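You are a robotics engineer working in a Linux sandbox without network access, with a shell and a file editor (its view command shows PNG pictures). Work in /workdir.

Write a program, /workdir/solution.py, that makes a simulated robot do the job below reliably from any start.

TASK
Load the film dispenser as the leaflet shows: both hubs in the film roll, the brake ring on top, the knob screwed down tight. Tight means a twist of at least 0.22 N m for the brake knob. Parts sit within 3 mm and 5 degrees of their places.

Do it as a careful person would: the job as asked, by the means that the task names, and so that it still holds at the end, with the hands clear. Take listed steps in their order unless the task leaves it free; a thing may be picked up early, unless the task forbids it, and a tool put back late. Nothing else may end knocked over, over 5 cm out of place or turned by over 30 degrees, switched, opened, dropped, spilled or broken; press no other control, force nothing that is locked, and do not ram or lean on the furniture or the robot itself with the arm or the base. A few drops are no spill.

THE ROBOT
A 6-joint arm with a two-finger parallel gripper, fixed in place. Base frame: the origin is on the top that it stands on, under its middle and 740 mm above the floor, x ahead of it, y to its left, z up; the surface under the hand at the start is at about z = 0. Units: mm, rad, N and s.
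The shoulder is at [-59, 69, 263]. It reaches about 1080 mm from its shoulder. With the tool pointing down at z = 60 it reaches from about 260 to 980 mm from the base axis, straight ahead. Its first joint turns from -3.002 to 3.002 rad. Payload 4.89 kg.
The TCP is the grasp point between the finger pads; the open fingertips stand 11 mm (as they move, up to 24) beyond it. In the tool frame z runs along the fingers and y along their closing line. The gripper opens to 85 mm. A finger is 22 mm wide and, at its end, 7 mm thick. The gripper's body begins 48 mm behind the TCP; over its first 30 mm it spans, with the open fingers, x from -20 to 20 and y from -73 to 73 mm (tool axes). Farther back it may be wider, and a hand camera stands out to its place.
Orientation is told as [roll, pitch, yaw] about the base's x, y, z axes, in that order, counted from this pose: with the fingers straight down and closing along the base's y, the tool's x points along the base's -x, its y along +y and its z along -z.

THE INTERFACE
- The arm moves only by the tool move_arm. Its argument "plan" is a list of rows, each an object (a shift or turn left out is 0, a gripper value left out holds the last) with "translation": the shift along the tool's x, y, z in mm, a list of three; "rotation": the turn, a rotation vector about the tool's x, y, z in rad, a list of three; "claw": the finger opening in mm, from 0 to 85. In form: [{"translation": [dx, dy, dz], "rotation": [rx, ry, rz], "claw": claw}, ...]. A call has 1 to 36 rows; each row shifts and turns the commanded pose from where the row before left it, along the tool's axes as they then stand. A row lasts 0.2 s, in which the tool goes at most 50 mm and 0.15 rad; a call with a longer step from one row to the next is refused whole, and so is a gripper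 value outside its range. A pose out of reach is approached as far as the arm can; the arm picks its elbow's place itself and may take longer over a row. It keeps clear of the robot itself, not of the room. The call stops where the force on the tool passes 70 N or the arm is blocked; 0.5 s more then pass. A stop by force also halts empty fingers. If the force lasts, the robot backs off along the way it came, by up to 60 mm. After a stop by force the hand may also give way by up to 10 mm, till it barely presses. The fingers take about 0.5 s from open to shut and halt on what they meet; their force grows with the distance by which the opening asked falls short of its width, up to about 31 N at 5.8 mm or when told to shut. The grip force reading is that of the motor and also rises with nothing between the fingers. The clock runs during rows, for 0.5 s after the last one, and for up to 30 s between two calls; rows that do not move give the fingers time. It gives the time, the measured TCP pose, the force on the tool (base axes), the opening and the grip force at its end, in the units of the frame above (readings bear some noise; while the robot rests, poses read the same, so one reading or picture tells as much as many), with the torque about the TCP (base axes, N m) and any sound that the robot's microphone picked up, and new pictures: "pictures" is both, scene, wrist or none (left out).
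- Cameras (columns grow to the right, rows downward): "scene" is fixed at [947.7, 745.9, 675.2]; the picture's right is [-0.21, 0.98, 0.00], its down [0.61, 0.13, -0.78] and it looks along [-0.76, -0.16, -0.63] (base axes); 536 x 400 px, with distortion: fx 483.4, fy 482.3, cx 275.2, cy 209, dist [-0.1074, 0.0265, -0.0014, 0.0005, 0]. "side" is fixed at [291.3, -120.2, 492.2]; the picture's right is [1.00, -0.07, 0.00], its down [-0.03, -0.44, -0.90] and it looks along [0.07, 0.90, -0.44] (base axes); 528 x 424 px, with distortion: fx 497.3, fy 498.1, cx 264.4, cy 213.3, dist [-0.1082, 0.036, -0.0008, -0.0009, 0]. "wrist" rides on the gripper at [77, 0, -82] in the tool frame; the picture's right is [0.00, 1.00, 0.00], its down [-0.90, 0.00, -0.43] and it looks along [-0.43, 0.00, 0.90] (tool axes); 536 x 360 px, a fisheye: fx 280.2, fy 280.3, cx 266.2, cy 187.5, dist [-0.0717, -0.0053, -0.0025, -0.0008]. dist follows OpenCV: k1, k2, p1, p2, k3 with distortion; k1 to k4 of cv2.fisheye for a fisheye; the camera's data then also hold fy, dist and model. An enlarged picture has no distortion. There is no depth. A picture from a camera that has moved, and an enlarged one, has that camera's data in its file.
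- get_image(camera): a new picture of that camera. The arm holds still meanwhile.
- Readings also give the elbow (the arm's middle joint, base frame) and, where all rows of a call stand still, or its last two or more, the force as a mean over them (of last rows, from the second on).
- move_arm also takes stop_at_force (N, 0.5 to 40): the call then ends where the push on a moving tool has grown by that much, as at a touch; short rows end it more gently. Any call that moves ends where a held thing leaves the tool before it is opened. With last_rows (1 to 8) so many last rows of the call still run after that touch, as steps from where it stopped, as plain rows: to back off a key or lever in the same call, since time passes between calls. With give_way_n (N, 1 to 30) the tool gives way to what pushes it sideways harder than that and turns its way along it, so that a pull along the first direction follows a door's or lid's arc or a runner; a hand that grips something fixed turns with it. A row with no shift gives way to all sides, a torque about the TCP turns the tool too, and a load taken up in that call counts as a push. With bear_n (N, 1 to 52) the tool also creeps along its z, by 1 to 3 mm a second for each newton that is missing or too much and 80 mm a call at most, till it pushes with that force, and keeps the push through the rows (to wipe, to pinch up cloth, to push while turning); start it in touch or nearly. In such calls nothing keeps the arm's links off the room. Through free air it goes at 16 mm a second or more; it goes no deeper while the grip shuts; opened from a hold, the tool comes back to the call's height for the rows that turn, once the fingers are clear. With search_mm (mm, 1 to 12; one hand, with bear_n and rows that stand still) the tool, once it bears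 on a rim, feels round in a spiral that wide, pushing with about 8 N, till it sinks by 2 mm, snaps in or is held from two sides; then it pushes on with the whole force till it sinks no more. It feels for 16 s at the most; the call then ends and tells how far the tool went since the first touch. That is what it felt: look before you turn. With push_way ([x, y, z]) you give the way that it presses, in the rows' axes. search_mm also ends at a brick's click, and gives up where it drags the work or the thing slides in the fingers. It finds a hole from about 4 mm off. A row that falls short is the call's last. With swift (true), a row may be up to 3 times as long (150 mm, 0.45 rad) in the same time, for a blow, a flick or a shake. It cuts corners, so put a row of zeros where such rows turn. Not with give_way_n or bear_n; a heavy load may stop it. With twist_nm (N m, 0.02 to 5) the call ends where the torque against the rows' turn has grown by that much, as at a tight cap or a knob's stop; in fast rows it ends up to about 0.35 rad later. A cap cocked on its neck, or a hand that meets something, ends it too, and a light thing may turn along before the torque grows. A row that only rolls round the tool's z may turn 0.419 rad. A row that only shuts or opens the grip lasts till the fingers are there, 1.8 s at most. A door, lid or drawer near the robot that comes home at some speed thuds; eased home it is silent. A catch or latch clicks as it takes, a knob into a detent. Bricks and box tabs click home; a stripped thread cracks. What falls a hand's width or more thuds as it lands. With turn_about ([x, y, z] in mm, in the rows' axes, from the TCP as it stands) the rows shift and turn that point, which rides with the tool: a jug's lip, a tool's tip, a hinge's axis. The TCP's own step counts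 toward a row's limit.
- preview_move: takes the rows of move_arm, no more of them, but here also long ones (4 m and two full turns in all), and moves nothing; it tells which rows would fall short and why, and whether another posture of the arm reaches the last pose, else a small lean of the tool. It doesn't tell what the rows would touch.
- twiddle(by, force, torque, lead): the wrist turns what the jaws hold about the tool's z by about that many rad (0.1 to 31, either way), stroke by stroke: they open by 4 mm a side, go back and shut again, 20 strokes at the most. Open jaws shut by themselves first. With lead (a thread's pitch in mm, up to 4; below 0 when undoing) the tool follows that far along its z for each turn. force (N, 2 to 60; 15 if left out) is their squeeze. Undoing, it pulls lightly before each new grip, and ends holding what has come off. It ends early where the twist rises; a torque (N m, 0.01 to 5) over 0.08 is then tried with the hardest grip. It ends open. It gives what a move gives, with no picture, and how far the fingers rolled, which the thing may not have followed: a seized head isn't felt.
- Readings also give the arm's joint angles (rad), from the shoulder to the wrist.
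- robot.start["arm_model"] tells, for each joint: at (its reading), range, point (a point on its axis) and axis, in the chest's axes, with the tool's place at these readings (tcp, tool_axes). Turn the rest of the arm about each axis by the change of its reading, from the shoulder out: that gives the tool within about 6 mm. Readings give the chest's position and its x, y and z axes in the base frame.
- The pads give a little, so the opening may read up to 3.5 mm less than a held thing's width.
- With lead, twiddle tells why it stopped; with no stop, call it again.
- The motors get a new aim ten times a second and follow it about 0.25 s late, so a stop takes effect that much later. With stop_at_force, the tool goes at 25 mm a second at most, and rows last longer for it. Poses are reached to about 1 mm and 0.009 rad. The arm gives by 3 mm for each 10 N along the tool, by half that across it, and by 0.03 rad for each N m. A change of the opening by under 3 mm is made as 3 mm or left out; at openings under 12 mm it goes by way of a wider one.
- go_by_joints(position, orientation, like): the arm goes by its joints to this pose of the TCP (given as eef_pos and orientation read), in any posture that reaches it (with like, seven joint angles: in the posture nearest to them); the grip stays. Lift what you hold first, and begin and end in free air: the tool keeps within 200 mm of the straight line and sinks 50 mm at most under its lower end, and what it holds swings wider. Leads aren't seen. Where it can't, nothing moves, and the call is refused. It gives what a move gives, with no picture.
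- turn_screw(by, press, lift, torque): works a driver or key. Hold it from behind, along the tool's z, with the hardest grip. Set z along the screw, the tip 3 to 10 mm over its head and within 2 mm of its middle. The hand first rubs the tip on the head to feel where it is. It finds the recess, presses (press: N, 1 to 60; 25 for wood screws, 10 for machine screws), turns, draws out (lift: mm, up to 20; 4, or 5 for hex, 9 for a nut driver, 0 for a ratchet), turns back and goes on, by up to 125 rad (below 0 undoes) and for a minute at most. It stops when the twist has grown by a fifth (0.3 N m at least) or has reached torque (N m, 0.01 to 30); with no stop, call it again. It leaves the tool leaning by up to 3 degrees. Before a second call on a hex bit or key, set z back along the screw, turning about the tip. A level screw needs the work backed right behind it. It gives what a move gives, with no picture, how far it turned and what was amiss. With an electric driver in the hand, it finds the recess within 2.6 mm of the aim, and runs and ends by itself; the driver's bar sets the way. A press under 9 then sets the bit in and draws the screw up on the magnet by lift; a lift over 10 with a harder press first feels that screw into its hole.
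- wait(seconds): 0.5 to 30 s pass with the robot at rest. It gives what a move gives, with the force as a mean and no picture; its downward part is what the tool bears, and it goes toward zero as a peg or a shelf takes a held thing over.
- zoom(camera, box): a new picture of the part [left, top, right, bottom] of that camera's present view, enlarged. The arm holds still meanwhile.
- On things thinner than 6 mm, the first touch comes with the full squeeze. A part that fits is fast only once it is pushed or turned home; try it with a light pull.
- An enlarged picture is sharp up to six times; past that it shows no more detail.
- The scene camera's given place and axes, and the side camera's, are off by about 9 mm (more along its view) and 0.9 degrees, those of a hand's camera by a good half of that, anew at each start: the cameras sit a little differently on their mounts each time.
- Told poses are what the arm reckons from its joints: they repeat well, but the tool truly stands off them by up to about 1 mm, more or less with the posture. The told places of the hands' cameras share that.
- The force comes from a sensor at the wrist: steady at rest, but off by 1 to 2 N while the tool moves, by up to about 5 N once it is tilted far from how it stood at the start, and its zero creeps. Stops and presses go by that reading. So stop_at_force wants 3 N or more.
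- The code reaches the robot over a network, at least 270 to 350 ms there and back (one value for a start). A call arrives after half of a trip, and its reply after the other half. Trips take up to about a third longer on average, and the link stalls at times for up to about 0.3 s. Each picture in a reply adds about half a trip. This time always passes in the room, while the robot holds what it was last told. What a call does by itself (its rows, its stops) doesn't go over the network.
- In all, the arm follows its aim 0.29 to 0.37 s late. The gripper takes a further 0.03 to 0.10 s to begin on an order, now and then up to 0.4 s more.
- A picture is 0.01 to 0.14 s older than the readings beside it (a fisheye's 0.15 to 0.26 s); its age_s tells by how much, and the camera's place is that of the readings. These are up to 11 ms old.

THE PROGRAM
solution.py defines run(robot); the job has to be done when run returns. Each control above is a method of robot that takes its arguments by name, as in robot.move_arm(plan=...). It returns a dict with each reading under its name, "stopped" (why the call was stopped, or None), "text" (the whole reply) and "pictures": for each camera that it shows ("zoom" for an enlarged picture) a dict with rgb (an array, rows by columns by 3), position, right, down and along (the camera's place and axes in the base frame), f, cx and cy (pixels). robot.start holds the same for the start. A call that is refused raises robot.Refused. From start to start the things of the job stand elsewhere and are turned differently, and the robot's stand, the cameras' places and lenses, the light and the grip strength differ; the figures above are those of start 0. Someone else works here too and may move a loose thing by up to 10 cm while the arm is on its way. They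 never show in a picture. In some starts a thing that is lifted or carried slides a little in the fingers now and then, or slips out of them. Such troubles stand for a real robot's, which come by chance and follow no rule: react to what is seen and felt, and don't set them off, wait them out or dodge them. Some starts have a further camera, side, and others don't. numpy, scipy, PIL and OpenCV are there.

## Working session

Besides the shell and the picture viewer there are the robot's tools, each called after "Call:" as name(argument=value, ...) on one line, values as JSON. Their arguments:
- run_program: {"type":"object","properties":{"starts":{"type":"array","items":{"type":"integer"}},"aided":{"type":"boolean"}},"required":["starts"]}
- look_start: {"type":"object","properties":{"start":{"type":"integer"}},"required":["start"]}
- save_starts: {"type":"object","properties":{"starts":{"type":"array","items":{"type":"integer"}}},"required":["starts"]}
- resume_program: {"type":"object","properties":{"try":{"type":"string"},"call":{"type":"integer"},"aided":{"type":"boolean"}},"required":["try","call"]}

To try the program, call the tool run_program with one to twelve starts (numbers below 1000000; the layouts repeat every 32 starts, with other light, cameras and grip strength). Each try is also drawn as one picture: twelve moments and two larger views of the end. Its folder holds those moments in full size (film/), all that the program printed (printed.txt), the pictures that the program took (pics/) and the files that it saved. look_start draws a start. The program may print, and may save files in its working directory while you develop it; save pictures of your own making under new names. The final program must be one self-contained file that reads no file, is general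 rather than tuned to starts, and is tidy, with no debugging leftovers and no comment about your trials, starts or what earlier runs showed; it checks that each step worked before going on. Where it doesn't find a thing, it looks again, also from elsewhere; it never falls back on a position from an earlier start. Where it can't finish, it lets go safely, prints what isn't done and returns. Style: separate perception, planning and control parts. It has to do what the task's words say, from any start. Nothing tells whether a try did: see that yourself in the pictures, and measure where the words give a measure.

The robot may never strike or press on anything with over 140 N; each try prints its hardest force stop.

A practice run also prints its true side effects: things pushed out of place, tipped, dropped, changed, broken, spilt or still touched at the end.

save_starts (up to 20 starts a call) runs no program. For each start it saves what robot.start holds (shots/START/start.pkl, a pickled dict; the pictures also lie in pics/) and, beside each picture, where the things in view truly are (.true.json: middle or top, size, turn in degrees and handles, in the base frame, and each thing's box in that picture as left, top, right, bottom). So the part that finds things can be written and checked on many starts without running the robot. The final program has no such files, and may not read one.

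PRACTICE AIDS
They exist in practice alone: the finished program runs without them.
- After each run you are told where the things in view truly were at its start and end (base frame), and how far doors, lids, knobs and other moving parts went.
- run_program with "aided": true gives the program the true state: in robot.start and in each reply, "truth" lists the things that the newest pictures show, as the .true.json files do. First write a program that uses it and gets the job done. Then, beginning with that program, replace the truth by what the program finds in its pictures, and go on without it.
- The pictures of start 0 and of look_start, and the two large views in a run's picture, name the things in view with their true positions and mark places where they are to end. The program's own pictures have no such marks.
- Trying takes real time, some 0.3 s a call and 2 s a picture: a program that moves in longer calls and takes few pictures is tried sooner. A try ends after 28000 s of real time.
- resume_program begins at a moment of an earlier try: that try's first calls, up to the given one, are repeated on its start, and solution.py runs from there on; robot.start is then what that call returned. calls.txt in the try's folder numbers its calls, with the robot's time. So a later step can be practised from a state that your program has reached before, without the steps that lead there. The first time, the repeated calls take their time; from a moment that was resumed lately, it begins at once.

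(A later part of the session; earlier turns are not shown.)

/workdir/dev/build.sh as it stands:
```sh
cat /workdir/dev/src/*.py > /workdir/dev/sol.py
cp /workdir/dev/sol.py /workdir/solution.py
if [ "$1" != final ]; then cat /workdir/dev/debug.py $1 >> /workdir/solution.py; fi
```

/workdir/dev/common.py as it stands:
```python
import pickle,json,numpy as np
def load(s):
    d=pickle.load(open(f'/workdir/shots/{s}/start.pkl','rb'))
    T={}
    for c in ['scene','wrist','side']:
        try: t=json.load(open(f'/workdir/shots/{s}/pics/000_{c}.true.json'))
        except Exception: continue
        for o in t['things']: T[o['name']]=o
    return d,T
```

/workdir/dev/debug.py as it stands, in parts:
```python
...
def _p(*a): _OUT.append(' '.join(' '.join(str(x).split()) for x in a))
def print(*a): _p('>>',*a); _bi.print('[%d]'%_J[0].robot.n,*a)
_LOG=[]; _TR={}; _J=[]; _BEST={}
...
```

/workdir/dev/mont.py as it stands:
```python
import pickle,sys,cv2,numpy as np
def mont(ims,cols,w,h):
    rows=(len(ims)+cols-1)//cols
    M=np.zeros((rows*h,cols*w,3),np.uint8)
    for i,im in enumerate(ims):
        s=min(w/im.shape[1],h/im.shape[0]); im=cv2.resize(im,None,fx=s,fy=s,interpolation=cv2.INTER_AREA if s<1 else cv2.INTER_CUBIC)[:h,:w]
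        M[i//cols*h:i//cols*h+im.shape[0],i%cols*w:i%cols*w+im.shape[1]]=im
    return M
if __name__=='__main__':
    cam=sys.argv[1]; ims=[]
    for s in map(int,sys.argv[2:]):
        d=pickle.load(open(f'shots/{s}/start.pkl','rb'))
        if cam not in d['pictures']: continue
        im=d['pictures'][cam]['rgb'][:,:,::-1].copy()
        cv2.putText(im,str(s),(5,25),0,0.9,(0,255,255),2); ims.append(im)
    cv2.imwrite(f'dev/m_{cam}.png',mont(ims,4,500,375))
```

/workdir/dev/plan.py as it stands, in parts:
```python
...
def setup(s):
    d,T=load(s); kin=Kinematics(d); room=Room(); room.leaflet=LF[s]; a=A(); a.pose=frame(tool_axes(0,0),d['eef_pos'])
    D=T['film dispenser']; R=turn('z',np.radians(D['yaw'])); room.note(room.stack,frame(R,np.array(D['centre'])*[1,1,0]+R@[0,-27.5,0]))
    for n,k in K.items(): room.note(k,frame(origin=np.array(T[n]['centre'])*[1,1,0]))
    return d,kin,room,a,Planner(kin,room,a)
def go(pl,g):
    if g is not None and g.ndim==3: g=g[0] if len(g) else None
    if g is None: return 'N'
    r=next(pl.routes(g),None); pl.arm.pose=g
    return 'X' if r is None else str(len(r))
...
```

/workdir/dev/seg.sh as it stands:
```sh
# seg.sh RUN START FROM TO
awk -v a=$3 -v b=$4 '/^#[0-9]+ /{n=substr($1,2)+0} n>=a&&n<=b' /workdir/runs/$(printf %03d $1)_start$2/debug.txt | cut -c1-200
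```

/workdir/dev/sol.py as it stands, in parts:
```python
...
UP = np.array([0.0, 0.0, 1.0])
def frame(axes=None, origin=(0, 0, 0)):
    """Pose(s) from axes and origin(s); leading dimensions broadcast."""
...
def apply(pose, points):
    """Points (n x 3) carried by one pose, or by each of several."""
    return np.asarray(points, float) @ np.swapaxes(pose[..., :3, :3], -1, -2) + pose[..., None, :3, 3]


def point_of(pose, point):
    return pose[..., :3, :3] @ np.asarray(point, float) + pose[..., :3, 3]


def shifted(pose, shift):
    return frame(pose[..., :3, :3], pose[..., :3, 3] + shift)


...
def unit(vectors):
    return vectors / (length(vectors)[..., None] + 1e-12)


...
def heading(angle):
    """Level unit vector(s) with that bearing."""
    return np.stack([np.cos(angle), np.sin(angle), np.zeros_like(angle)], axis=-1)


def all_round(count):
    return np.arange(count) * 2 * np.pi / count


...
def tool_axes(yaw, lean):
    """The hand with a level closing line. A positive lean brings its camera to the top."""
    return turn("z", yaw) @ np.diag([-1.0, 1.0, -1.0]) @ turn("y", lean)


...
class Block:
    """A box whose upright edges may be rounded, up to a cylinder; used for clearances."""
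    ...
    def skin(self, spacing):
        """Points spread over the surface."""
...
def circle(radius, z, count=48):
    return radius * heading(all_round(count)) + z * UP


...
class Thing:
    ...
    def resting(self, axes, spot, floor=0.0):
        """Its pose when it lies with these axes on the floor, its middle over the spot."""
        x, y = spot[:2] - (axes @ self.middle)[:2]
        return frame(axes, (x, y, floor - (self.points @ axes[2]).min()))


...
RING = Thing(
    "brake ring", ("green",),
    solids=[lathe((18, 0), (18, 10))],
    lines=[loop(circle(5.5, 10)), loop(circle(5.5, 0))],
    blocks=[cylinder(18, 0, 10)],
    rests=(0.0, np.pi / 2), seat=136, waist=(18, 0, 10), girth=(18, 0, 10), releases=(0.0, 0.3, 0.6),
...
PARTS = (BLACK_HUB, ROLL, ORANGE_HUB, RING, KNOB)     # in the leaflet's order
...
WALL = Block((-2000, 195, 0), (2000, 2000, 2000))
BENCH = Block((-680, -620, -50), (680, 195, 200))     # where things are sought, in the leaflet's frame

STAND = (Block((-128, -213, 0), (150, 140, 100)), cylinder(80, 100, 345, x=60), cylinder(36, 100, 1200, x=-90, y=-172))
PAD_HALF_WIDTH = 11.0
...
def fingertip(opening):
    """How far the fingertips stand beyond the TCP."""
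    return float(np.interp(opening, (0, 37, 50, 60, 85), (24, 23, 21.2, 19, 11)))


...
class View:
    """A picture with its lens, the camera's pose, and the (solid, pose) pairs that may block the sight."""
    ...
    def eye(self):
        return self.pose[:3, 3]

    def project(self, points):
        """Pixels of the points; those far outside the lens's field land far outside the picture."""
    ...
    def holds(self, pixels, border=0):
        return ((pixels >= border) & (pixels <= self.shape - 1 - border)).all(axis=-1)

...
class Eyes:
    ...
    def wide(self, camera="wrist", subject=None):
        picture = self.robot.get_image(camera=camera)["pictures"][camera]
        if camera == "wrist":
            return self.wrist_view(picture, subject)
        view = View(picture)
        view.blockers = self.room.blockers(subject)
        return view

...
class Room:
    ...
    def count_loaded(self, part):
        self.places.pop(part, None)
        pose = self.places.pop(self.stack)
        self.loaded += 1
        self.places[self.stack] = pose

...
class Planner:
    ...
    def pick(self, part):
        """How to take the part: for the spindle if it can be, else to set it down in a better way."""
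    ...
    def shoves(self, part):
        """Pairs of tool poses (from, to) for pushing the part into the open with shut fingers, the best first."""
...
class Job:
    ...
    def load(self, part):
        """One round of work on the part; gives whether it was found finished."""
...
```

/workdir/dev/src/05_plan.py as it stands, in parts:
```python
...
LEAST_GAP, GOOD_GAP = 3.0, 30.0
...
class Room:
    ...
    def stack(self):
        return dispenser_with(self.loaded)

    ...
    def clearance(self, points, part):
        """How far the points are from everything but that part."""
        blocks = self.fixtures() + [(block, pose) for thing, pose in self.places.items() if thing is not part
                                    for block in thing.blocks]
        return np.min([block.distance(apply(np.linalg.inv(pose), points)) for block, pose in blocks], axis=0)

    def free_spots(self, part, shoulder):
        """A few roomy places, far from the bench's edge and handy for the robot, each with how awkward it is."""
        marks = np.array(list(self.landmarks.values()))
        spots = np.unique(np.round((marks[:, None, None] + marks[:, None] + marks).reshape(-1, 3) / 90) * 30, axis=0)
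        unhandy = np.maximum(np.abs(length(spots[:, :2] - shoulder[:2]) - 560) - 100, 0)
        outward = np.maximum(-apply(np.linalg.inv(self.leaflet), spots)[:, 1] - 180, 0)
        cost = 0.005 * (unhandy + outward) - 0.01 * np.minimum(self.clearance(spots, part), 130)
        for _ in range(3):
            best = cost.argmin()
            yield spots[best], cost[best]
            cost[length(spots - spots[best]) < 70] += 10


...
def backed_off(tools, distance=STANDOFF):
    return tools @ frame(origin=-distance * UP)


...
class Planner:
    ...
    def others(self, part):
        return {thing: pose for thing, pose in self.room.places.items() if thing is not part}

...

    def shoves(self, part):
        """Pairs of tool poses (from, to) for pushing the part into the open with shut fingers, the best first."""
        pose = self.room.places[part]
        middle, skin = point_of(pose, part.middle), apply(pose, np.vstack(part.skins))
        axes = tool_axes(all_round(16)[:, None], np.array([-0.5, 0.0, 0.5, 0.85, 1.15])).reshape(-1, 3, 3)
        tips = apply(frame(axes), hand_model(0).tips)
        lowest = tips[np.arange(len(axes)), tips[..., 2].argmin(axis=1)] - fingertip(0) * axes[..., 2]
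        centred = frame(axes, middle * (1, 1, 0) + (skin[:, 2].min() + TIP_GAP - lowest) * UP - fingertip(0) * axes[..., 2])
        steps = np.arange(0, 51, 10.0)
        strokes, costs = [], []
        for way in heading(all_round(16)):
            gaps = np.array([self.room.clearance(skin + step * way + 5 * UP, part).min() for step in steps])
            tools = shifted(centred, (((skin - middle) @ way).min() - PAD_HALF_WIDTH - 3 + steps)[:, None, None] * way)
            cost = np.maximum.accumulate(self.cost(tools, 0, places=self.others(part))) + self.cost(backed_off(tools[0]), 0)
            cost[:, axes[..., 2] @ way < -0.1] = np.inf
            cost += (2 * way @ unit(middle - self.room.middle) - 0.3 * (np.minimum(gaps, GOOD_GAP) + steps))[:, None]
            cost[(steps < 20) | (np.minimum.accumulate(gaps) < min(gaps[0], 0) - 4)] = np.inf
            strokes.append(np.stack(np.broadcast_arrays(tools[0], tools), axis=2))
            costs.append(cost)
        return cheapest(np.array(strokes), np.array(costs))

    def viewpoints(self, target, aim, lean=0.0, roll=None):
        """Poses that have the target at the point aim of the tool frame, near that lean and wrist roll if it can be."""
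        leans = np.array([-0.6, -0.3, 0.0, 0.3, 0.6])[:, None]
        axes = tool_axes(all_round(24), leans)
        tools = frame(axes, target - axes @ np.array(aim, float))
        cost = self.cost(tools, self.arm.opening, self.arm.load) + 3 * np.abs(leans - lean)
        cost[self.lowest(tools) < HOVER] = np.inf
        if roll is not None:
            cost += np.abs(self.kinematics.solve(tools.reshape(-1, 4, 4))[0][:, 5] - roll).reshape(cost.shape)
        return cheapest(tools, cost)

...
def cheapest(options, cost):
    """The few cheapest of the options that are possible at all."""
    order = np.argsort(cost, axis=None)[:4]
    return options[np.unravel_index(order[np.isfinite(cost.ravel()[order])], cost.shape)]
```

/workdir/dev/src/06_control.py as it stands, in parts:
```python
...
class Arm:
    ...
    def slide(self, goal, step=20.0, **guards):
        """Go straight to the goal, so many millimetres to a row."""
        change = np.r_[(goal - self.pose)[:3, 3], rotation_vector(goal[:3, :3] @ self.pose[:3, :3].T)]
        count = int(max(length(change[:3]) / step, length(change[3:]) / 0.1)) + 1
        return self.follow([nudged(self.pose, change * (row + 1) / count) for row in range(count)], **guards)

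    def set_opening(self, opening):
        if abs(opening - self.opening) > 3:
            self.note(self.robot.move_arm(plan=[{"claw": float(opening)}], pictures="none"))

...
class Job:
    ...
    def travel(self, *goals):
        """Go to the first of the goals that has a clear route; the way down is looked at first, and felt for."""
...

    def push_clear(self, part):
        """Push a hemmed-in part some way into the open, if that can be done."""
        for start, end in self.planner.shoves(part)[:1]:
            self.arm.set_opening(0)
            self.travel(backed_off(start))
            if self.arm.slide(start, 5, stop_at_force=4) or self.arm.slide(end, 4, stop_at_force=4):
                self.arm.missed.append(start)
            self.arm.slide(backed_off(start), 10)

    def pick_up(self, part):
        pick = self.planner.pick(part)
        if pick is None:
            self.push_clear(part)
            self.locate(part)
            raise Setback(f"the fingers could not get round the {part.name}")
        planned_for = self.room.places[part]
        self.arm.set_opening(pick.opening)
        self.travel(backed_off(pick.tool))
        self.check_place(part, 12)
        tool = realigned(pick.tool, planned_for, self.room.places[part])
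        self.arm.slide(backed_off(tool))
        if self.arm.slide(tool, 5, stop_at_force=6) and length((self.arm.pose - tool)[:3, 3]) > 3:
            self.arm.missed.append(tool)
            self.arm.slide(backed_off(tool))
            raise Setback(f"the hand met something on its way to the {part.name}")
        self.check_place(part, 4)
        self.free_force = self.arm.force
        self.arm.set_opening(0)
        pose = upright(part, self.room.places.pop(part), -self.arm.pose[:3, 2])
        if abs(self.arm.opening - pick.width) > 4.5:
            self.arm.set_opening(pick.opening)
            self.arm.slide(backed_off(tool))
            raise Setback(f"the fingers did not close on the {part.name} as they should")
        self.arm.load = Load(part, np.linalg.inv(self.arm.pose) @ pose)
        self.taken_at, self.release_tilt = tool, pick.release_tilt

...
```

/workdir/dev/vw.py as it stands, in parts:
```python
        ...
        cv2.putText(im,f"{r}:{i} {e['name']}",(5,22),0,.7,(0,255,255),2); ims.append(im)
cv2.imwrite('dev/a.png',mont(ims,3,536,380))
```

```bash
cd /workdir && bash dev/seg.sh 17 54 244 267 | cut -c1-150; echo; bash dev/seg.sh 17 35 516 535 | cut -c1-150; echo; bash dev/seg.sh 17 40 183 290 | grep -v '^#' | cut -c1-130 | uniq | awk 'NR<14 || NR>54' | head -40
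```

```text
#247 move 1 t445 [278.7 762.6 271.5] F [-0.1, -0.8, 0.8] Tz -0.01 w 0.0
 confirm film dispenser log 56 m 0.84 [328.4 749.4 0.8] t0.1 moved [-0.1 0.1 0.8] ERR [0.3 1.6 1.2] tilt 0 0.3s
#251 move 36 t455 [251.4 762.5 178.6] F [-0.1, 0.0, 0.9] Tz -0.02 w 0.0
#252 move 34 t462 [225.6 762. 91. ] F [-0.5, -1.2, 1.4] Tz 0.04 w 0.0
#253 move 11 t466 [249.8 752.3 42.8] F [-0.9, -1.3, 1.7] Tz 0.04 w 0.0
#254 move 5 t468 [264.3 737.6 43.4] F [-1.6, 0.2, 3.7] Tz 0.0 w 0.0
#255 move 7 t470 [225.5 762.2 90.5] F [-0.6, -1.2, 0.6] Tz 0.01 w 0.0
LOCATE brake ring
spots wrist 12 [[292.0, 716.0, 16.0]]
 examine brake ring log 57 m 0.83 [290. 716.8 14.9] t0.0 ERR [-0. 0.8 0.9] tilt 0 0.1s
>> Setback: the fingers could not get round the brake ring.
PICK_UP brake ring
 pick None
PUSH_CLEAR brake ring
#259 move 34 t490 [363. 642.6 203.6] F [0.4, -0.2, -2.7] Tz 0.08 w 0.0
 confirm film dispenser log 58 m 0.74 [329. 747.1 1.1] t0.2 moved [ 0.6 -2.2 1.1] ERR [ 1.1 -0.6 1.6] tilt 0 0.3s
#262 move 13 t498 [363.3 644. 59.2] F [1.0, -0.2, -2.4] Tz 0.16 w 0.0
#263 move 11 t501 [328.4 678.5 37.3] F [1.0, 0.0, -2.9] Tz 0.14 w 0.0
#264 move 6 t503 [314.2 693.4 36.2] F [0.3, 0.2, -3.2] Tz 0.12 w 0.0
#265 move 8 t506 [363.9 642.6 60. ] F [0.1, 0.3, -3.1] Tz 0.09 w 0.0
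LOCATE brake ring
spots wrist 13 [[286.0, 722.0, 16.0]]
 examine brake ring log 59 m 0.92 [287.1 719.8 14.5] t0.0 ERR [ 1.1 -0.2 0.5] tilt 0 0.2s
>> Setback: the fingers could not get round the brake ring.
PICK_UP brake ring
 pick None
PUSH_CLEAR brake ring
 confirm film dispenser log 60 m 0.71 [330.1 747.1 1.2] t0.1 moved [ 1.6 -2.2 1.2] ERR [ 2.1 -0.6 1.7] tilt 0 0.3s

#523 move 1 t848 [911.1 58. 293. ] F [-0.6, -1.1, 0.5] Tz 0.0 w 0.0
#525 move 32 t856 [889.8 1.7 202.7] F [0.2, -2.9, -1.0] Tz 0.36 w 0.0
 confirm film dispenser log 146 m 0.90 [923.8 108.1 0.8] t0.1 moved [-0.2 -0.2 0.8] ERR [0. 0.1 1.2] tilt 0 0.3s
#528 move 12 t864 [890.1 1.7 59.5] F [0.5, -3.4, -0.7] Tz 0.43 w 0.0
#529 move 11 t867 [925.2 37.1 36.1] F [0.0, -2.9, -0.4] Tz 0.33 w 0.0
#530 move 6 t870 [939.5 50.9 35.8] F [0.2, -3.5, -0.8] Tz 0.39 w 0.0
#531 move 8 t872 [889.2 1.9 59.8] F [1.3, -2.5, -1.1] Tz 0.43 w 0.0
LOCATE brake knob
spots wrist 41 [[988.0, 98.0, 16.0]]
 examine brake knob log 147 m 0.96 [973.2 84.5 14.1] t0.0 ERR [ 1.2 0.5 -0.4] tilt 0 0.5s
>> Setback: the fingers could not get round the brake knob.
PICK_UP brake knob
 pick None
PUSH_CLEAR brake knob
LOCATE brake knob
spots wrist 42 [[988.0, 98.0, 16.0]]
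 examine brake knob log 148 m 0.95 [973.2 84.5 14.2] t0.0 ERR [ 1.2 0.5 -0.3] tilt 0 0.5s
>> Setback: the fingers could not get round the brake knob.
PICK_UP brake knob
 pick None
PUSH_CLEAR brake knob
LOCATE brake knob
spots wrist 43 [[988.0, 98.0, 16.0]]
 examine brake knob log 149 m 0.95 [973.2 84.4 14.2] t0.0 ERR [ 1.2 0.4 -0.3] tilt 0 0.6s
>> Setback: the fingers could not get round the brake knob.
PICK_UP brake knob
 pick None
PUSH_CLEAR brake knob
LOCATE brake knob
spots wrist 44 [[988.0, 98.0, 16.0]]
 examine brake knob log 150 m 0.95 [973.2 84.5 14.2] t0.0 ERR [ 1.2 0.5 -0.3] tilt 0 0.6s
>> Setback: the fingers could not get round the brake knob.
PICK_UP brake knob
 pick None
PUSH_CLEAR brake knob
LOCATE brake knob
spots wrist 45 [[988.0, 98.0, 16.0]]
 examine brake knob log 151 m 0.96 [973.1 84.4 14.2] t0.0 ERR [ 1.1 0.4 -0.3] tilt 0 0.5s
>> Setback: the fingers could not get round the brake knob.
PICK_UP brake knob
 pick None
PUSH_CLEAR brake knob
LOCATE brake knob
spots wrist 46 [[988.0, 98.0, 16.0]]
 examine brake knob log 152 m 0.94 [973.2 84.4 14.2] t0.0 ERR [ 1.2 0.4 -0.3] tilt 0 0.5s
>> Setback: the fingers could not get round the brake knob.
PICK_UP brake knob
 pick None
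PUSH_CLEAR brake knob
LOCATE brake knob
spots wrist 47 [[988.0, 98.0, 16.0]]
 examine brake knob log 153 m 0.95 [973.2 84.5 14.2] t0.0 ERR [ 1.2 0.5 -0.3] tilt 0 0.6s
>> Setback: the fingers could not get round the brake knob.
PICK_UP brake knob
 pick None
PUSH_CLEAR brake knob
LOCATE brake knob
spots wrist 48 [[988.0, 98.0, 16.0]]
 examine brake knob log 154 m 0.96 [973.2 84.4 14.1] t0.0 ERR [ 1.2 0.4 -0.4] tilt 0 0.5s
>> Setback: the fingers could not get round the brake knob.
PICK_UP brake knob
 pick None
PUSH_CLEAR brake knob
LOCATE brake knob
spots wrist 49 [[988.0, 98.0, 16.0]]
 examine brake knob log 155 m 0.94 [973.2 84.4 14.2] t0.0 ERR [ 1.2 0.4 -0.3] tilt 0 0.5s
>> Setback: the fingers could not get round the brake knob.
PICK_UP brake knob
 pick None
PUSH_CLEAR brake knob
LOCATE brake knob
spots wrist 50 [[988.0, 98.0, 16.0]]
 examine brake knob log 156 m 0.96 [973.2 84.5 14.2] t0.0 ERR [ 1.2 0.5 -0.3] tilt 0 0.5s
>> Setback: the fingers could not get round the brake knob.
PICK_UP brake knob
 pick None
PUSH_CLEAR brake knob
LOCATE brake knob
spots wrist 51 [[988.0, 98.0, 16.0]]
 examine brake knob log 157 m 0.94 [973.2 84.5 14.2] t0.0 ERR [ 1.2 0.5 -0.3] tilt 0 0.5s
>> Setback: the fingers could not get round the brake knob.
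PICK_UP brake knob
 pick None
PUSH_CLEAR brake knob
LOCATE brake knob
spots wrist 52 [[988.0, 98.0, 16.0]]
 examine brake knob log 158 m 0.95 [973.2 84.5 14.2] t0.0 ERR [ 1.1 0.5 -0.3] tilt 0 0.6s
>> Setback: the fingers could not get round the brake knob.
PICK_UP brake knob
 pick None
PUSH_CLEAR brake knob
LOCATE brake knob
spots wrist 53 [[988.0, 98.0, 16.0]]
 examine brake knob log 159 m 0.95 [973.2 84.4 14.2] t0.0 ERR [ 1.2 0.4 -0.3] tilt 0 0.5s
>> Setback: the fingers could not get round the brake knob.
PICK_UP brake knob
 pick None
PUSH_CLEAR brake knob
LOCATE brake knob
spots wrist 54 [[988.0, 98.0, 16.0]]
 examine brake knob log 160 m 0.95 [973.1 84.4 14.2] t0.0 ERR [ 1.1 0.4 -0.3] tilt 0 0.5s
>> Setback: the fingers could not get round the brake knob.
PICK_UP brake knob
 pick None
PUSH_CLEAR brake knob
LOCATE brake knob
spots wrist 55 [[988.0, 98.0, 16.0]]
 examine brake knob log 161 m 0.94 [973.1 84.4 14.2] t0.0 ERR [ 1.1 0.4 -0.3] tilt 0 0.5s
>> Setback: the fingers could not get round the brake knob.
PICK_UP brake knob
 pick None
PUSH_CLEAR brake knob
LOCATE brake knob
spots wrist 56 [[988.0, 98.0, 16.0]]
 examine brake knob log 162 m 0.93 [973.2 84.4 14.2] t0.0 ERR [ 1.2 0.4 -0.3] tilt 0 0.5s
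>> Setback: the fingers could not get round the brake knob.
PICK_UP brake knob
 pick None
PUSH_CLEAR brake knob
LOCATE brake knob
spots wrist 57 [[988.0, 98.0, 16.0]]
 examine brake knob log 163 m 0.95 [973.1 84.5 14.2] t0.0 ERR [ 1.1 0.5 -0.3] tilt 0 0.5s
>> Setback: the fingers could not get round the brake knob.
PICK_UP brake knob
 pick None
PUSH_CLEAR brake knob
LOCATE brake knob
spots wrist 58 [[988.0, 98.0, 16.0]]
 examine brake knob log 164 m 0.96 [973.1 84.4 14.2] t0.0 ERR [ 1.1 0.4 -0.3] tilt 0 0.5s
>> Setback: the fingers could not get round the brake knob.
PICK_UP brake knob
 pick None
PUSH_CLEAR brake knob
LOCATE brake knob
spots wrist 59 [[988.0, 98.0, 16.0]]
 examine brake knob log 165 m 0.95 [973.1 84.4 14.2] t0.0 ERR [ 1.1 0.4 -0.3] tilt 0 0.5s
>> Setback: the fingers could not get round the brake knob.
PICK_UP brake knob
 pick None
PUSH_CLEAR brake knob
LOCATE brake knob
spots wrist 60 [[988.0, 98.0, 16.0]]
 examine brake knob log 166 m 0.95 [973.1 84.4 14.2] t0.0 ERR [ 1.1 0.4 -0.3] tilt 0 0.5s
>> Setback: the fingers could not get round the brake knob.
PICK_UP brake knob
 pick None
PUSH_CLEAR brake knob
LOCATE brake knob
spots wrist 61 [[988.0, 98.0, 16.0]]
 examine brake knob log 167 m 0.95 [973.1 84.4 14.2] t0.0 ERR [ 1.1 0.4 -0.3] tilt 0 0.5s
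>> Setback: the fingers could not get round the brake knob.
PICK_UP brake knob
 pick None
PUSH_CLEAR brake knob
LOCATE brake knob
spots wrist 62 [[988.0, 98.0, 16.0]]
 examine brake knob log 168 m 0.95 [973.1 84.4 14.2] t0.0 ERR [ 1.1 0.3 -0.3] tilt 0 0.5s
>> Setback: the fingers could not get round the brake knob.
PICK_UP brake knob
 pick None
PUSH_CLEAR brake knob
LOCATE brake knob
spots wrist 63 [[988.0, 98.0, 16.0]]
 examine brake knob log 169 m 0.95 [973.1 84.3 14.2] t0.0 ERR [ 1.1 0.3 -0.3] tilt 0 0.5s
>> Setback: the fingers could not get round the brake knob.
PICK_UP brake knob
 pick None
PUSH_CLEAR brake knob
LOCATE brake knob
spots wrist 64 [[988.0, 104.0, 16.0]]
 examine brake knob log 170 m 0.96 [973.2 84.5 14.1] t0.0 ERR [ 1.2 0.5 -0.4] tilt 0 0.5s
>> Setback: the fingers could not get round the brake knob.
PICK_UP brake knob
 pick None
PUSH_CLEAR brake knob
LOCATE brake knob
spots wrist 65 [[988.0, 98.0, 16.0]]
 examine brake knob log 171 m 0.96 [973.2 84.4 14.2] t0.0 ERR [ 1.2 0.4 -0.3] tilt 0 0.5s
>> Setback: the fingers could not get round the brake knob.
PICK_UP brake knob
 pick None
PUSH_CLEAR brake knob
LOCATE brake knob
spots wrist 66 [[988.0, 98.0, 16.0]]
 examine brake knob log 172 m 0.96 [973.2 84.4 14.1] t0.1 ERR [ 1.2 0.4 -0.4] tilt 0 0.5s
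>> Setback: the fingers could not get round the brake knob.
PICK_UP brake knob
 pick None
PUSH_CLEAR brake knob
LOCATE brake knob
spots wrist 67 [[988.0, 98.0, 16.0]]
 examine brake knob log 173 m 0.96 [973.2 84.4 14.2] t0.0 ERR [ 1.2 0.4 -0.3] tilt 0 0.5s
>> Setback: the fingers could not get round the brake knob.
PICK_UP brake knob
 pick None
PUSH_CLEAR brake knob
LOCATE brake knob
spots wrist 68 [[988.0, 98.0, 16.0]]
 examine brake knob log 174 m 0.95 [973.2 84.4 14.2] t0.0 ERR [ 1.2 0.4 -0.3] tilt 0 0.5s
>> Setback: the fingers could not get round the brake knob.
PICK_UP brake knob
 pick None
PUSH_CLEAR brake knob
LOCATE brake knob
spots wrist 69 [[988.0, 98.0, 16.0]]
 examine brake knob log 175 m 0.95 [973.2 84.5 14.2] t0.0 ERR [ 1.2 0.5 -0.3] tilt 0 0.5s
>> Setback: the fingers could not get round the brake knob.
PICK_UP brake knob
 pick None
PUSH_CLEAR brake knob
LOCATE brake knob
spots wrist 70 [[988.0, 98.0, 16.0]]
 examine brake knob log 176 m 0.94 [973.2 84.5 14.2] t0.0 ERR [ 1.2 0.5 -0.3] tilt 0 0.5s
>> Setback: the fingers could not get round the brake knob.
PICK_UP brake knob
 pick None
PUSH_CLEAR brake knob
LOCATE brake knob
spots wrist 71 [[988.0, 98.0, 16.0]]
 examine brake knob log 177 m 0.95 [973.2 84.5 14.2] t0.0 ERR [ 1.2 0.5 -0.3] tilt 0 0.5s
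>> Setback: the fingers could not get round the brake knob.
PICK_UP brake knob
 pick None
PUSH_CLEAR brake knob
LOCATE brake knob
spots wrist 72 [[988.0, 98.0, 16.0]]
 examine brake knob log 178 m 0.95 [973.1 84.5 14.2] t0.0 ERR [ 1.1 0.5 -0.3] tilt 0 0.5s
>> Setback: the fingers could not get round the brake knob.
PICK_UP brake knob
 pick None
PUSH_CLEAR brake knob
LOCATE brake knob
spots wrist 73 [[988.0, 98.0, 16.0]]
 examine brake knob log 179 m 0.95 [973.1 84.4 14.2] t0.0 ERR [ 1.1 0.4 -0.3] tilt 0 0.5s
>> Setback: the fingers could not get round the brake knob.
PICK_UP brake knob
 pick None
PUSH_CLEAR brake knob
LOCATE brake knob
spots wrist 74 [[988.0, 98.0, 16.0]]
 examine brake knob log 180 m 0.95 [973.2 84.5 14.1] t0.0 ERR [ 1.2 0.4 -0.4] tilt 0 0.5s
>> Setback: the fingers could not get round the brake knob.

>> Setback: TEST DROP orange hub.
INSPECT_SPINDLE orange hub
 confirm film dispenser log 48 m 0.83 [ 271. -416.7 -0.6] t0.1 moved [-0.7 -0.6 -0.6] ERR [-0.4 -0.5 -0.2] tilt 0 0.2s
 on_spindle orange hub log 50 m 0.36 None true [138.0, -190.0, 17.0] tilt 180 0.6s
LOCATE orange hub
spots wrist 14 [[-152.0, -508.0, 16.0]]
 examine orange hub log 51 m 0.47 None true [138.0, -190.0, 17.0] tilt 180 1.0s
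spots wrist 15 []
 examine orange hub log 52 m 0.45 None true [138.0, -190.0, 17.0] tilt 180 1.3s
spots scene 16 [[-158.0, -478.0, 16.0], [-152.0, -316.0, 16.0], [-146.0, -550.0, 16.0]]
spots wrist 17 [[-224.0, -652.0, 16.0], [-134.0, -364.0, 16.0]]
 examine orange hub log 53 m 0.52 None true [138.0, -190.0, 17.0] tilt 180 1.0s
 examine orange hub log 54 m 0.57 None true [138.0, -190.0, 17.0] tilt 180 1.1s
 examine orange hub log 76 m 0.47 None true [138.0, -190.0, 17.0] tilt 180 0.9s
 examine orange hub log 77 m 0.58 None true [138.0, -190.0, 17.0] tilt 180 1.0s
 examine orange hub log 78 m 0.58 None true [138.0, -190.0, 17.0] tilt 180 1.0s
spots wrist 36 [[-158.0, -514.0, 16.0], [-134.0, -424.0, 16.0], [-128.0, -232.0, 16.0]]
 examine orange hub log 79 m 0.46 None true [138.0, -190.0, 17.0] tilt 180 0.9s
 examine orange hub log 80 m 0.61 [-147.7 -324.4 15.4] t77.9 ERR [-285.6 -151.1 2. ] tilt 180 1.0s
PICK_UP orange hub
 pick lean 1.10 roll -0.3 w 50 op 72.0 release 0.0
>> Setback: there is no clear way to the next pose.
PICK_UP orange hub
 pick lean 1.10 roll -0.3 w 50 op 72.0 release 0.0
>> Setback: there is no clear way to the next pose.
PICK_UP orange hub
 pick lean 1.10 roll -0.3 w 50 op 72.0 release 0.0
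>> Setback: there is no clear way to the next pose.
PICK_UP orange hub
 pick lean 1.10 roll -0.3 w 50 op 72.0 release 0.0
>> Setback: there is no clear way to the next pose.
PICK_UP orange hub
 pick lean 1.10 roll -0.3 w 50 op 72.0 release 0.0
>> Setback: there is no clear way to the next pose.
PICK_UP orange hub
 pick lean 1.10 roll -0.3 w 50 op 72.0 release 0.0
>> Setback: there is no clear way to the next pose.
PICK_UP orange hub
 pick lean 1.10 roll -0.3 w 50 op 72.0 release 0.0
>> Setback: there is no clear way to the next pose.
```

```bash
cd /workdir && cat > dev/seg.sh <<'E'
# seg.sh RUN START FROM TO
awk -v a=$3 -v b=$4 '/^#[0-9]+ /{n=substr($1,2)+0} n>=a&&n<=b' /workdir/runs/$(printf %03d $1)_start$2/debug.txt | cut -c1-150 | head -${5:-40}
E
python - <<'E'
s=open('/workdir/dev/debug.py').read()
s=s.replace("def print(*a): _p('>>',*a); _bi.print('[%d]'%_J[0].robot.n,*a)","""_LAST=[]
def print(*a):
    _p('>>',*a); _LAST.append(a)
    if _LAST[-3:]!=[a]*3: _bi.print('[%d]'%_J[0].robot.n,*[str(x).replace('Setback: the ','') for x in a])""")
open('/workdir/dev/debug.py','w').write(s)
E
python - <<'E'
import sys,pickle; sys.path.insert(0,'dev')
from sol import *
from mont import mont
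W=pickle.load(open('runs/017_start40/wide.pkl','rb')); ims=[]
P=np.array([138,-190,17.])
for i in range(14,len(W)):
    v=View(W[i]['pic']); q=v.project(P)[0]
    if v.holds(q,20):
        im=(255*(v.rgb/255.)**.7).astype(np.uint8)[:,:,::-1].copy(); cv2.circle(im,tuple(q.astype(int)),25,(0,255,0))
        for p in v.project(STAND[0].skin(15)[STAND[0].skin(15)[:,2]==0][::1]):
            pass
        c=np.array([(-128,-213,0),(150,-213,0),(150,140,0),(-128,140,0),(-128,-213,0)],float)
        pts=np.vstack([np.linspace(a,b,30) for a,b in zip(c,c[1:])])
        for p in v.project(pts): cv2.circle(im,tuple(p.astype(int)),1,(255,0,255),-1)
        cv2.putText(im,str(i),(5,22),0,.7,(0,255,255),2); ims.append(im)
print(len(ims)); cv2.imwrite('dev/a.png',mont(ims[:9],3,536,400))
E
```

```text
20
```

View /workdir/dev/a.png

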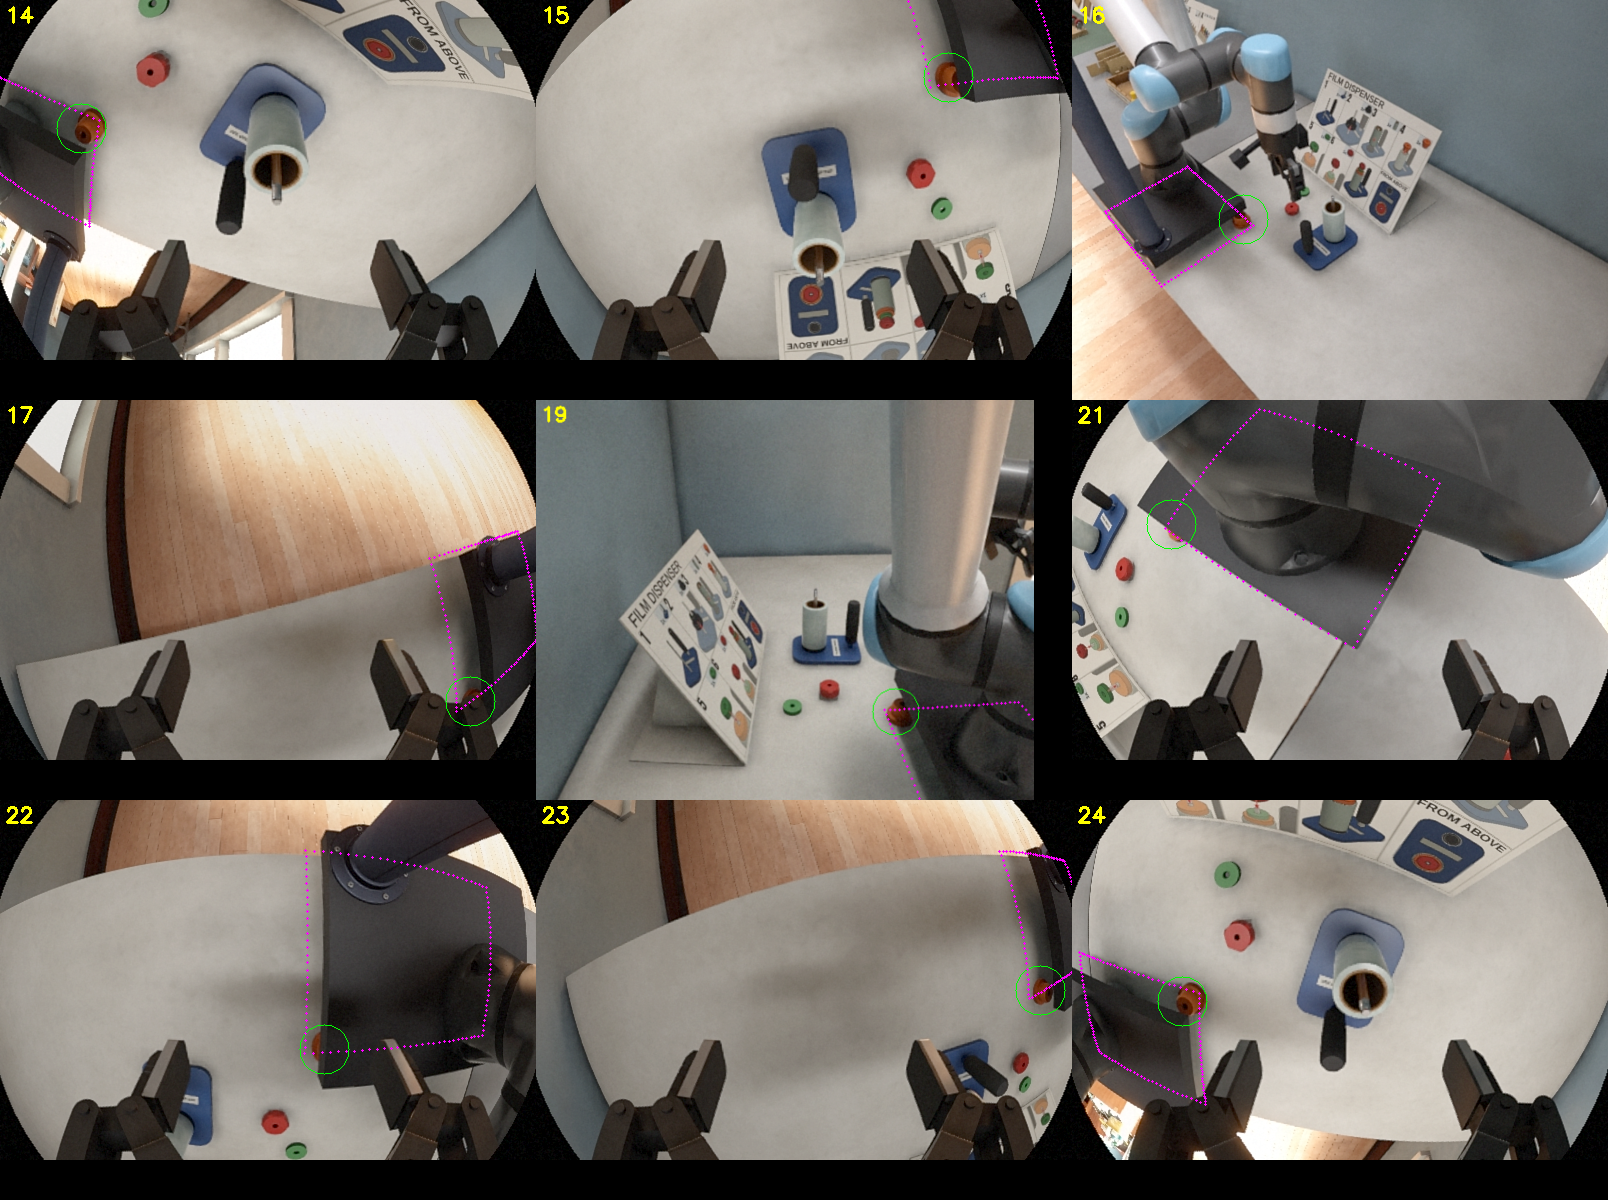

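```bash
cd /workdir && python - <<'E'
import sys; sys.path.insert(0,'dev'); from sub import sub
s=open('dev/src/05_plan.py').read()
a=s.index('        steps = np.arange(0, 51, 10.0)'); b=s.index('            strokes.append(')
sub(5,s[a:b],'''        steps = np.arange(-PAD_HALF_WIDTH - 3, 45, 4.0)      # of the fingertips, from where they meet the part
        strokes, costs = [], []
        for way in heading(all_round(16)):
            gaps = np.array([self.room.clearance(skin + max(step, 0) * way + 25 * UP, part).min() for step in steps])
            tools = shifted(centred, (((skin - middle) @ way).min() + steps)[:, None, None] * way)[:, axes[..., 2] @ way > -0.1]
            cost = np.maximum.accumulate(self.cost(tools, 0, places=self.others(part))) + self.cost(backed_off(tools[0]), 0)
            cost += (4 * way @ unit(middle - self.room.middle) - 3 * np.minimum(gaps, GOOD_GAP) - steps)[:, None]
            cost[(steps < 5) | (np.minimum.accumulate(gaps) < min(gaps[0], 0) - 4)] = np.inf
''')
sub(5,'''            strokes.append(np.stack(np.broadcast_arrays(tools[0], tools), axis=2))
            costs.append(cost)
        return cheapest(np.array(strokes), np.array(costs))''','''            strokes.append(np.stack(np.broadcast_arrays(tools[0], tools), axis=2))
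            costs.append(cost)
        return cheapest(np.hstack(strokes), np.hstack(costs))''')
sub(5,"np.array([-0.5, 0.0, 0.5, 0.85, 1.15])","np.array([-0.5, 0.0, 0.5, 0.85, 1.2])")
sub(2,"BENCH = Block((-680, -620, -50)","BENCH = Block((-680, -580, -50)")
E
bash dev/build.sh; cat dev/plan3.py; sed -n 1,25p dev/plan.py
```

```text
import sys; sys.path.insert(0,'dev')
from plan import *
from multiprocessing import Pool
XS=range(-48,49,16); YS=range(80,10,-16)
def one(a):
    s,k,tilt,x,y=a; part=PARTS[k]; rng=np.random.default_rng(abs(x*200+y))
    d,kin,room,arm,pl=setup(s)
    for p in PARTS[:k]: room.count_loaded(p)
    P=part.resting(turn('z',rng.uniform(0,7))@turn('y',tilt),point_of(room.places[room.stack],(x,y,0)),14.01)
    if room.clearance(apply(P,np.vstack(part.skins))+3*UP,part).min()<-2: return ' '
    room.places[part]=P; p=pl.pick(part)
    if p is None:
        q=next(iter(pl.shoves(part)),None); arm.opening=0
        return 'N' if q is None else ('x' if go(pl,q[0])=='X' else 's')
    arm.opening=getattr(p,'opening',None) or approach_opening(p.width); r=go(pl,p.tool@frame(origin=-STANDOFF*UP))
    return 'X' if r=='X' else '.' if p.release_tilt is None else 'r'
if __name__=='__main__':
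    C=eval(sys.argv[1]); t=time.time()
    R=np.array(Pool(2).map(one,[(*c,x,y) for y in YS for c in C for x in XS],4)).reshape(len(YS),len(C),-1)
    print(C,time.time()-t)
    for r in R: print(' | '.join(' '.join(q) for q in r))
import sys,pickle,time; sys.path.insert(0,'dev')
exec(''.join(open(f'dev/src/{f}').read() for f in['01_head.py','02_models.py','03_fit.py','04_eyes.py','05_plan.py']))
from common import load
np.set_printoptions(precision=2,suppress=True,linewidth=200)
K={'black hub':BLACK_HUB,'stretch film roll':ROLL,'orange hub':ORANGE_HUB,'brake ring':RING,'brake knob':KNOB}
LF=pickle.load(open('dev/leaf.pkl','rb'))
class A: missed=[]; load=None; opening=85
def setup(s):
    d,T=load(s); kin=Kinematics(d); room=Room(); room.leaflet=LF[s]; a=A(); a.pose=frame(tool_axes(0,0),d['eef_pos'])
    D=T['film dispenser']; R=turn('z',np.radians(D['yaw'])); room.note(room.stack,frame(R,np.array(D['centre'])*[1,1,0]+R@[0,-27.5,0]))
    for n,k in K.items(): room.note(k,frame(origin=np.array(T[n]['centre'])*[1,1,0]))
    return d,kin,room,a,Planner(kin,room,a)
def go(pl,g):
    if g is not None and g.ndim==3: g=g[0] if len(g) else None
    if g is None: return 'N'
    r=next(pl.routes(g),None); pl.arm.pose=g
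    return 'X' if r is None else str(len(r))
if __name__=='__main__':
  for s in range(32):
    d,kin,room,a,pl=setup(s); t=time.time()
    if s==0: print(kin.solve(a.pose[None])[0],d['joint angles'])
    line=f'{s} '+go(pl,pl.viewpoints(point_of(room.leaflet,(0,-60,60)),(-30,0,330),0.0))
    for aim,lean,roll in(((-25,0,220),0,0),((10,60,170),.3,-1.8),((-50,-60,240),0,1.8)):
        line+=go(pl,pl.viewpoints(point_of(room.places[room.stack],(0,25,60)),aim,lean,roll))
    for part in PARTS:
```

```bash
cd /workdir && python - <<'E'
s=open('dev/plan3.py').read()
a=s.index("    room.places[part]=P; p=pl.pick"); b=s.index("if __name__")
s=s[:a]+'''    for n in range(4):
        room.places[part]=P; p=pl.pick(part)
        if p is not None: break
        q=next(iter(pl.shoves(part)),None); arm.opening=0
        if q is None: return 'N'
        if go(pl,backed_off(q[0]))=='X': return 'x'
        w=(q[1]-q[0])[:3,3]; P=shifted(P,w-14*unit(w))
    else: return 'L'
    arm.opening=p.opening; r=go(pl,backed_off(p.tool))
    return 'X' if r=='X' else str(n) if n else '.' if p.release_tilt is None else 'r'
'''+s[b:]
s=s.replace("XS=range(-48,49,16); YS=range(80,10,-16)","XS=range(-45,46,15); YS=range(68,25,-20)")
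open('dev/plan3.py','w').write(s)
E
timeout 570 python dev/plan3.py "[(0,3,0),(22,3,0),(30,3,0),(13,4,0),(8,2,0)]"
```

```text
[(0, 3, 0), (22, 3, 0), (30, 3, 0), (13, 4, 0), (8, 2, 0)] 532.79554438591
. .       . . | . .       . . | . L       . . | . r       r r | .           .
. L L L L L . | . L L L L L . | . L L L L L . | r r L L L r r | . r       r .
.           . | .           . | 1           . | r           r | .           .
```

```bash
cd /workdir && cat > dev/t.py <<'E'
import sys; sys.path.insert(0,'dev')
from plan import *
d,kin,room,arm,pl=setup(22); part=RING
for p in PARTS[:3]: room.count_loaded(p)
D=room.places[room.stack]; B=np.linalg.inv(D)
P=part.resting(np.eye(3),point_of(D,(5,48,0)),14.01)
for n in range(3):
    room.places[part]=P; t=time.time(); q=pl.shoves(part)[0]; w=(q[1]-q[0])[:3,3]; P=shifted(P,w-14*unit(w))
    print(point_of(B,P[:3,3]),'tip',point_of(B@q[1],(0,0,24)),'z',(B@q[1])[:3,2],time.time()-t)
for x in (26,30,34,38,42):
    room.places[part]=part.resting(np.eye(3),point_of(D,(x,50,0)),14.01); t=time.time(); p=pl.pick(part)
    print(x,p and ((B@p.tool)[:3,2],p.opening,p.release_tilt),time.time()-t)
E
python dev/t.py
```

```text
[27.   47.62 14.01] tip [ 9.   47.93 26.26] z [ 0.93 -0.02 -0.36] 8.00853180885315
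[21.49 50.01 14.01] tip [37.96 42.85 21.28] z [-0.45 -0.18 -0.88] 7.783560276031494
[15.91 47.81 14.01] tip [32.62 54.39 21.28] z [-0.45 -0.18 -0.88] 8.389073610305786
26 None 4.5328450202941895
30 None 4.357931613922119
34 None 4.274163484573364
38 (array([-0.42, -0.11, -0.9 ]), 44.0, None) 2.646712064743042
42 (array([-0.49, -0.12, -0.87]), 58.0, None) 0.5167465209960938
```

```bash
cd /workdir && python - <<'E'
import sys; sys.path.insert(0,'dev'); from sub import sub
s=open('dev/src/05_plan.py').read()
a=s.index('    def shoves(self, part):'); b=s.index('    def viewpoints(')
sub(5,s[a:b],'''    def drags(self, part):
        """Pairs of tool poses (from, to) that draw the part into the open with shut fingers on its top, the best first."""
        points = apply(self.room.places[part], part.points)
        top = points[points[:, 2] > points[:, 2].max() - 1]
        axes = tool_axes(all_round(16)[:, None], np.array([-0.5, 0.25, 0.6, 0.9, 1.2])).reshape(-1, 3, 3)
        lower_edge = fingertip(0) * axes[..., 2] - PAD_HALF_WIDTH * axes[..., 0] * np.sign(axes[:, 2:, 0])
        centred = frame(axes, top.mean(axis=0) - lower_edge)
        strokes, costs = [], []
        for (shift, gain), off_centre in product(self.room.ways_out(part), (0.0, 0.35)):
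            way = unit(shift)
            starts = shifted(centred[axes[..., 2] @ way < 0.3], off_centre * np.ptp(top @ way) * way)
            tools = np.array([starts, shifted(starts, shift), shifted(starts, shift / 3), backed_off(starts)])
            strokes.append(tools[:2].swapaxes(0, 1))
            costs.append(self.cost(tools, 0, places=self.others(part)).max(axis=0) + 30 * off_centre - gain)
        return cheapest(np.vstack(strokes), np.hstack(costs))

''')
sub(5,'''    def free_spots(self, part, shoulder):''','''    def ways_out(self, part):
        """For each bearing: the shift that gives the part most room and brings it in from the outskirts, with its gain."""
        skin = apply(self.places[part], np.vstack(part.skins)) + 25 * UP      # raised, as the plate is no hindrance
        inward = unit(self.middle - skin.mean(axis=0))
        steps = np.arange(10, 81, 5)
        for way in heading(all_round(16)):
            gaps = np.array([self.clearance(skin + step * way, part).min() for step in steps])
            gains = 3 * np.minimum(gaps, 20) + steps * (0.3 * way @ inward - 0.1) + 10 * way @ inward
            gains[np.minimum.accumulate(gaps) < -4] = -np.inf
            gains[1:][np.maximum.accumulate(gaps >= 20)[:-1] & (steps[1:] > 40 * (gaps[0] >= 20))] = -np.inf
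            yield steps[gains.argmax()] * way, gains.max()

    def free_spots(self, part, shoulder):''')
s=open('dev/src/06_control.py').read()
a=s.index('    def push_clear(self, part):'); b=s.index('    def pick_up(')
sub(6,s[a:b],'''    def draw_clear(self, part):
        """Draw a hemmed-in part into the open under the fingertips, if that can be done."""
        for start, end in self.planner.drags(part)[:1]:
            above = shifted(start, 6 * UP)
            self.arm.set_opening(0)
            self.travel(backed_off(above))
            if not self.arm.slide(above, 5, stop_at_force=4):
                self.arm.slide(shifted(start, -4 * UP), 1, stop_at_force=3)
                self.arm.slide(shifted(self.arm.pose, (end - start)[:3, 3]), 4, stop_at_force=8)
                self.arm.slide(shifted(self.arm.pose, 8 * UP))
            self.arm.slide(backed_off(self.arm.pose), 10)
            self.arm.missed.append(start)

''')
sub(6,"self.push_clear(part)","self.draw_clear(part)")
E
sed -i 's/push_clear/draw_clear/' dev/debug.py
sed -i 's/pl.shoves/pl.drags/; s/P=shifted(P,w-14\*unit(w))/P=shifted(P,w)/' dev/plan3.py dev/t.py; sed -i '/^for x in/,$d' dev/t.py; python dev/t.py
```

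```text
[-64.78  20.51  14.01] tip [-72.85  14.31  34.26] z [ 0.85 -0.37 -0.36] 4.93722939491272
[-80.73 -16.17  14.01] tip [-71.65 -16.33  30.22] z [ 0.56 -0.01 -0.83] 4.770532846450806
[-80.56  -6.17  14.01] tip [-71.48  -6.33  30.22] z [ 0.56 -0.01 -0.83] 4.394647598266602
```

```bash
cd /workdir && python - <<'E'
import sys; sys.path.insert(0,'dev'); from sub import sub
s=open('dev/src/05_plan.py').read()
a=s.index('    def ways_out(self, part):'); b=s.index('    def free_spots(')
sub(5,s[a:b],'''    def ways_out(self, part):
        """For each free bearing: the least shift that gives the part room, and what is gained by it."""
        skin = apply(self.places[part], np.vstack(part.skins)) + 35 * UP      # raised, as the plate is no hindrance
        inward = unit(self.middle - self.places[part][:3, 3])
        steps = np.arange(20, 81, 5)
        for way in heading(all_round(16)):
            gaps = np.array([min(self.clearance(skin + step * way, part).min(), 18) for step in steps])
            best = gaps.argmax()
            if gaps[:best + 1].min() > -3:
                yield steps[best] * way, 3 * gaps[best] - 0.15 * steps[best] + 5 * way @ inward

''')
E
python dev/t.py; timeout 570 python dev/plan3.py "[(0,3,0),(3,4,np.pi),(30,3,np.pi/2),(13,4,0),(8,0,0)]"
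```

```text
[-44.99  48.87  14.01] tip [-53.61  49.02  34.26] z [ 0.93 -0.02 -0.36] 1.8557820320129395
[-59.38  34.98  14.01] tip [-50.3   34.82  30.22] z [ 0.56 -0.01 -0.83] 4.8243818283081055
[-67.35  16.64  14.01] tip [-58.28  16.48  30.22] z [ 0.56 -0.01 -0.83] 4.792093276977539
[(0, 3, 0), (3, 4, 3.141592653589793), (30, 3, 1.5707963267948966), (13, 4, 0), (8, 0, 0)] 126.71142148971558
. .       . . | N r       r r | x L r     1 r | . r       r r | .           .
. 1 1 1 1 1 . | N N N 1 1 r r | r x N 1 3 1 r | r r 1 1 1 r r | . .       . .
.           . | N           r | r r N     2 1 | r           r | . . .   1 . .
```

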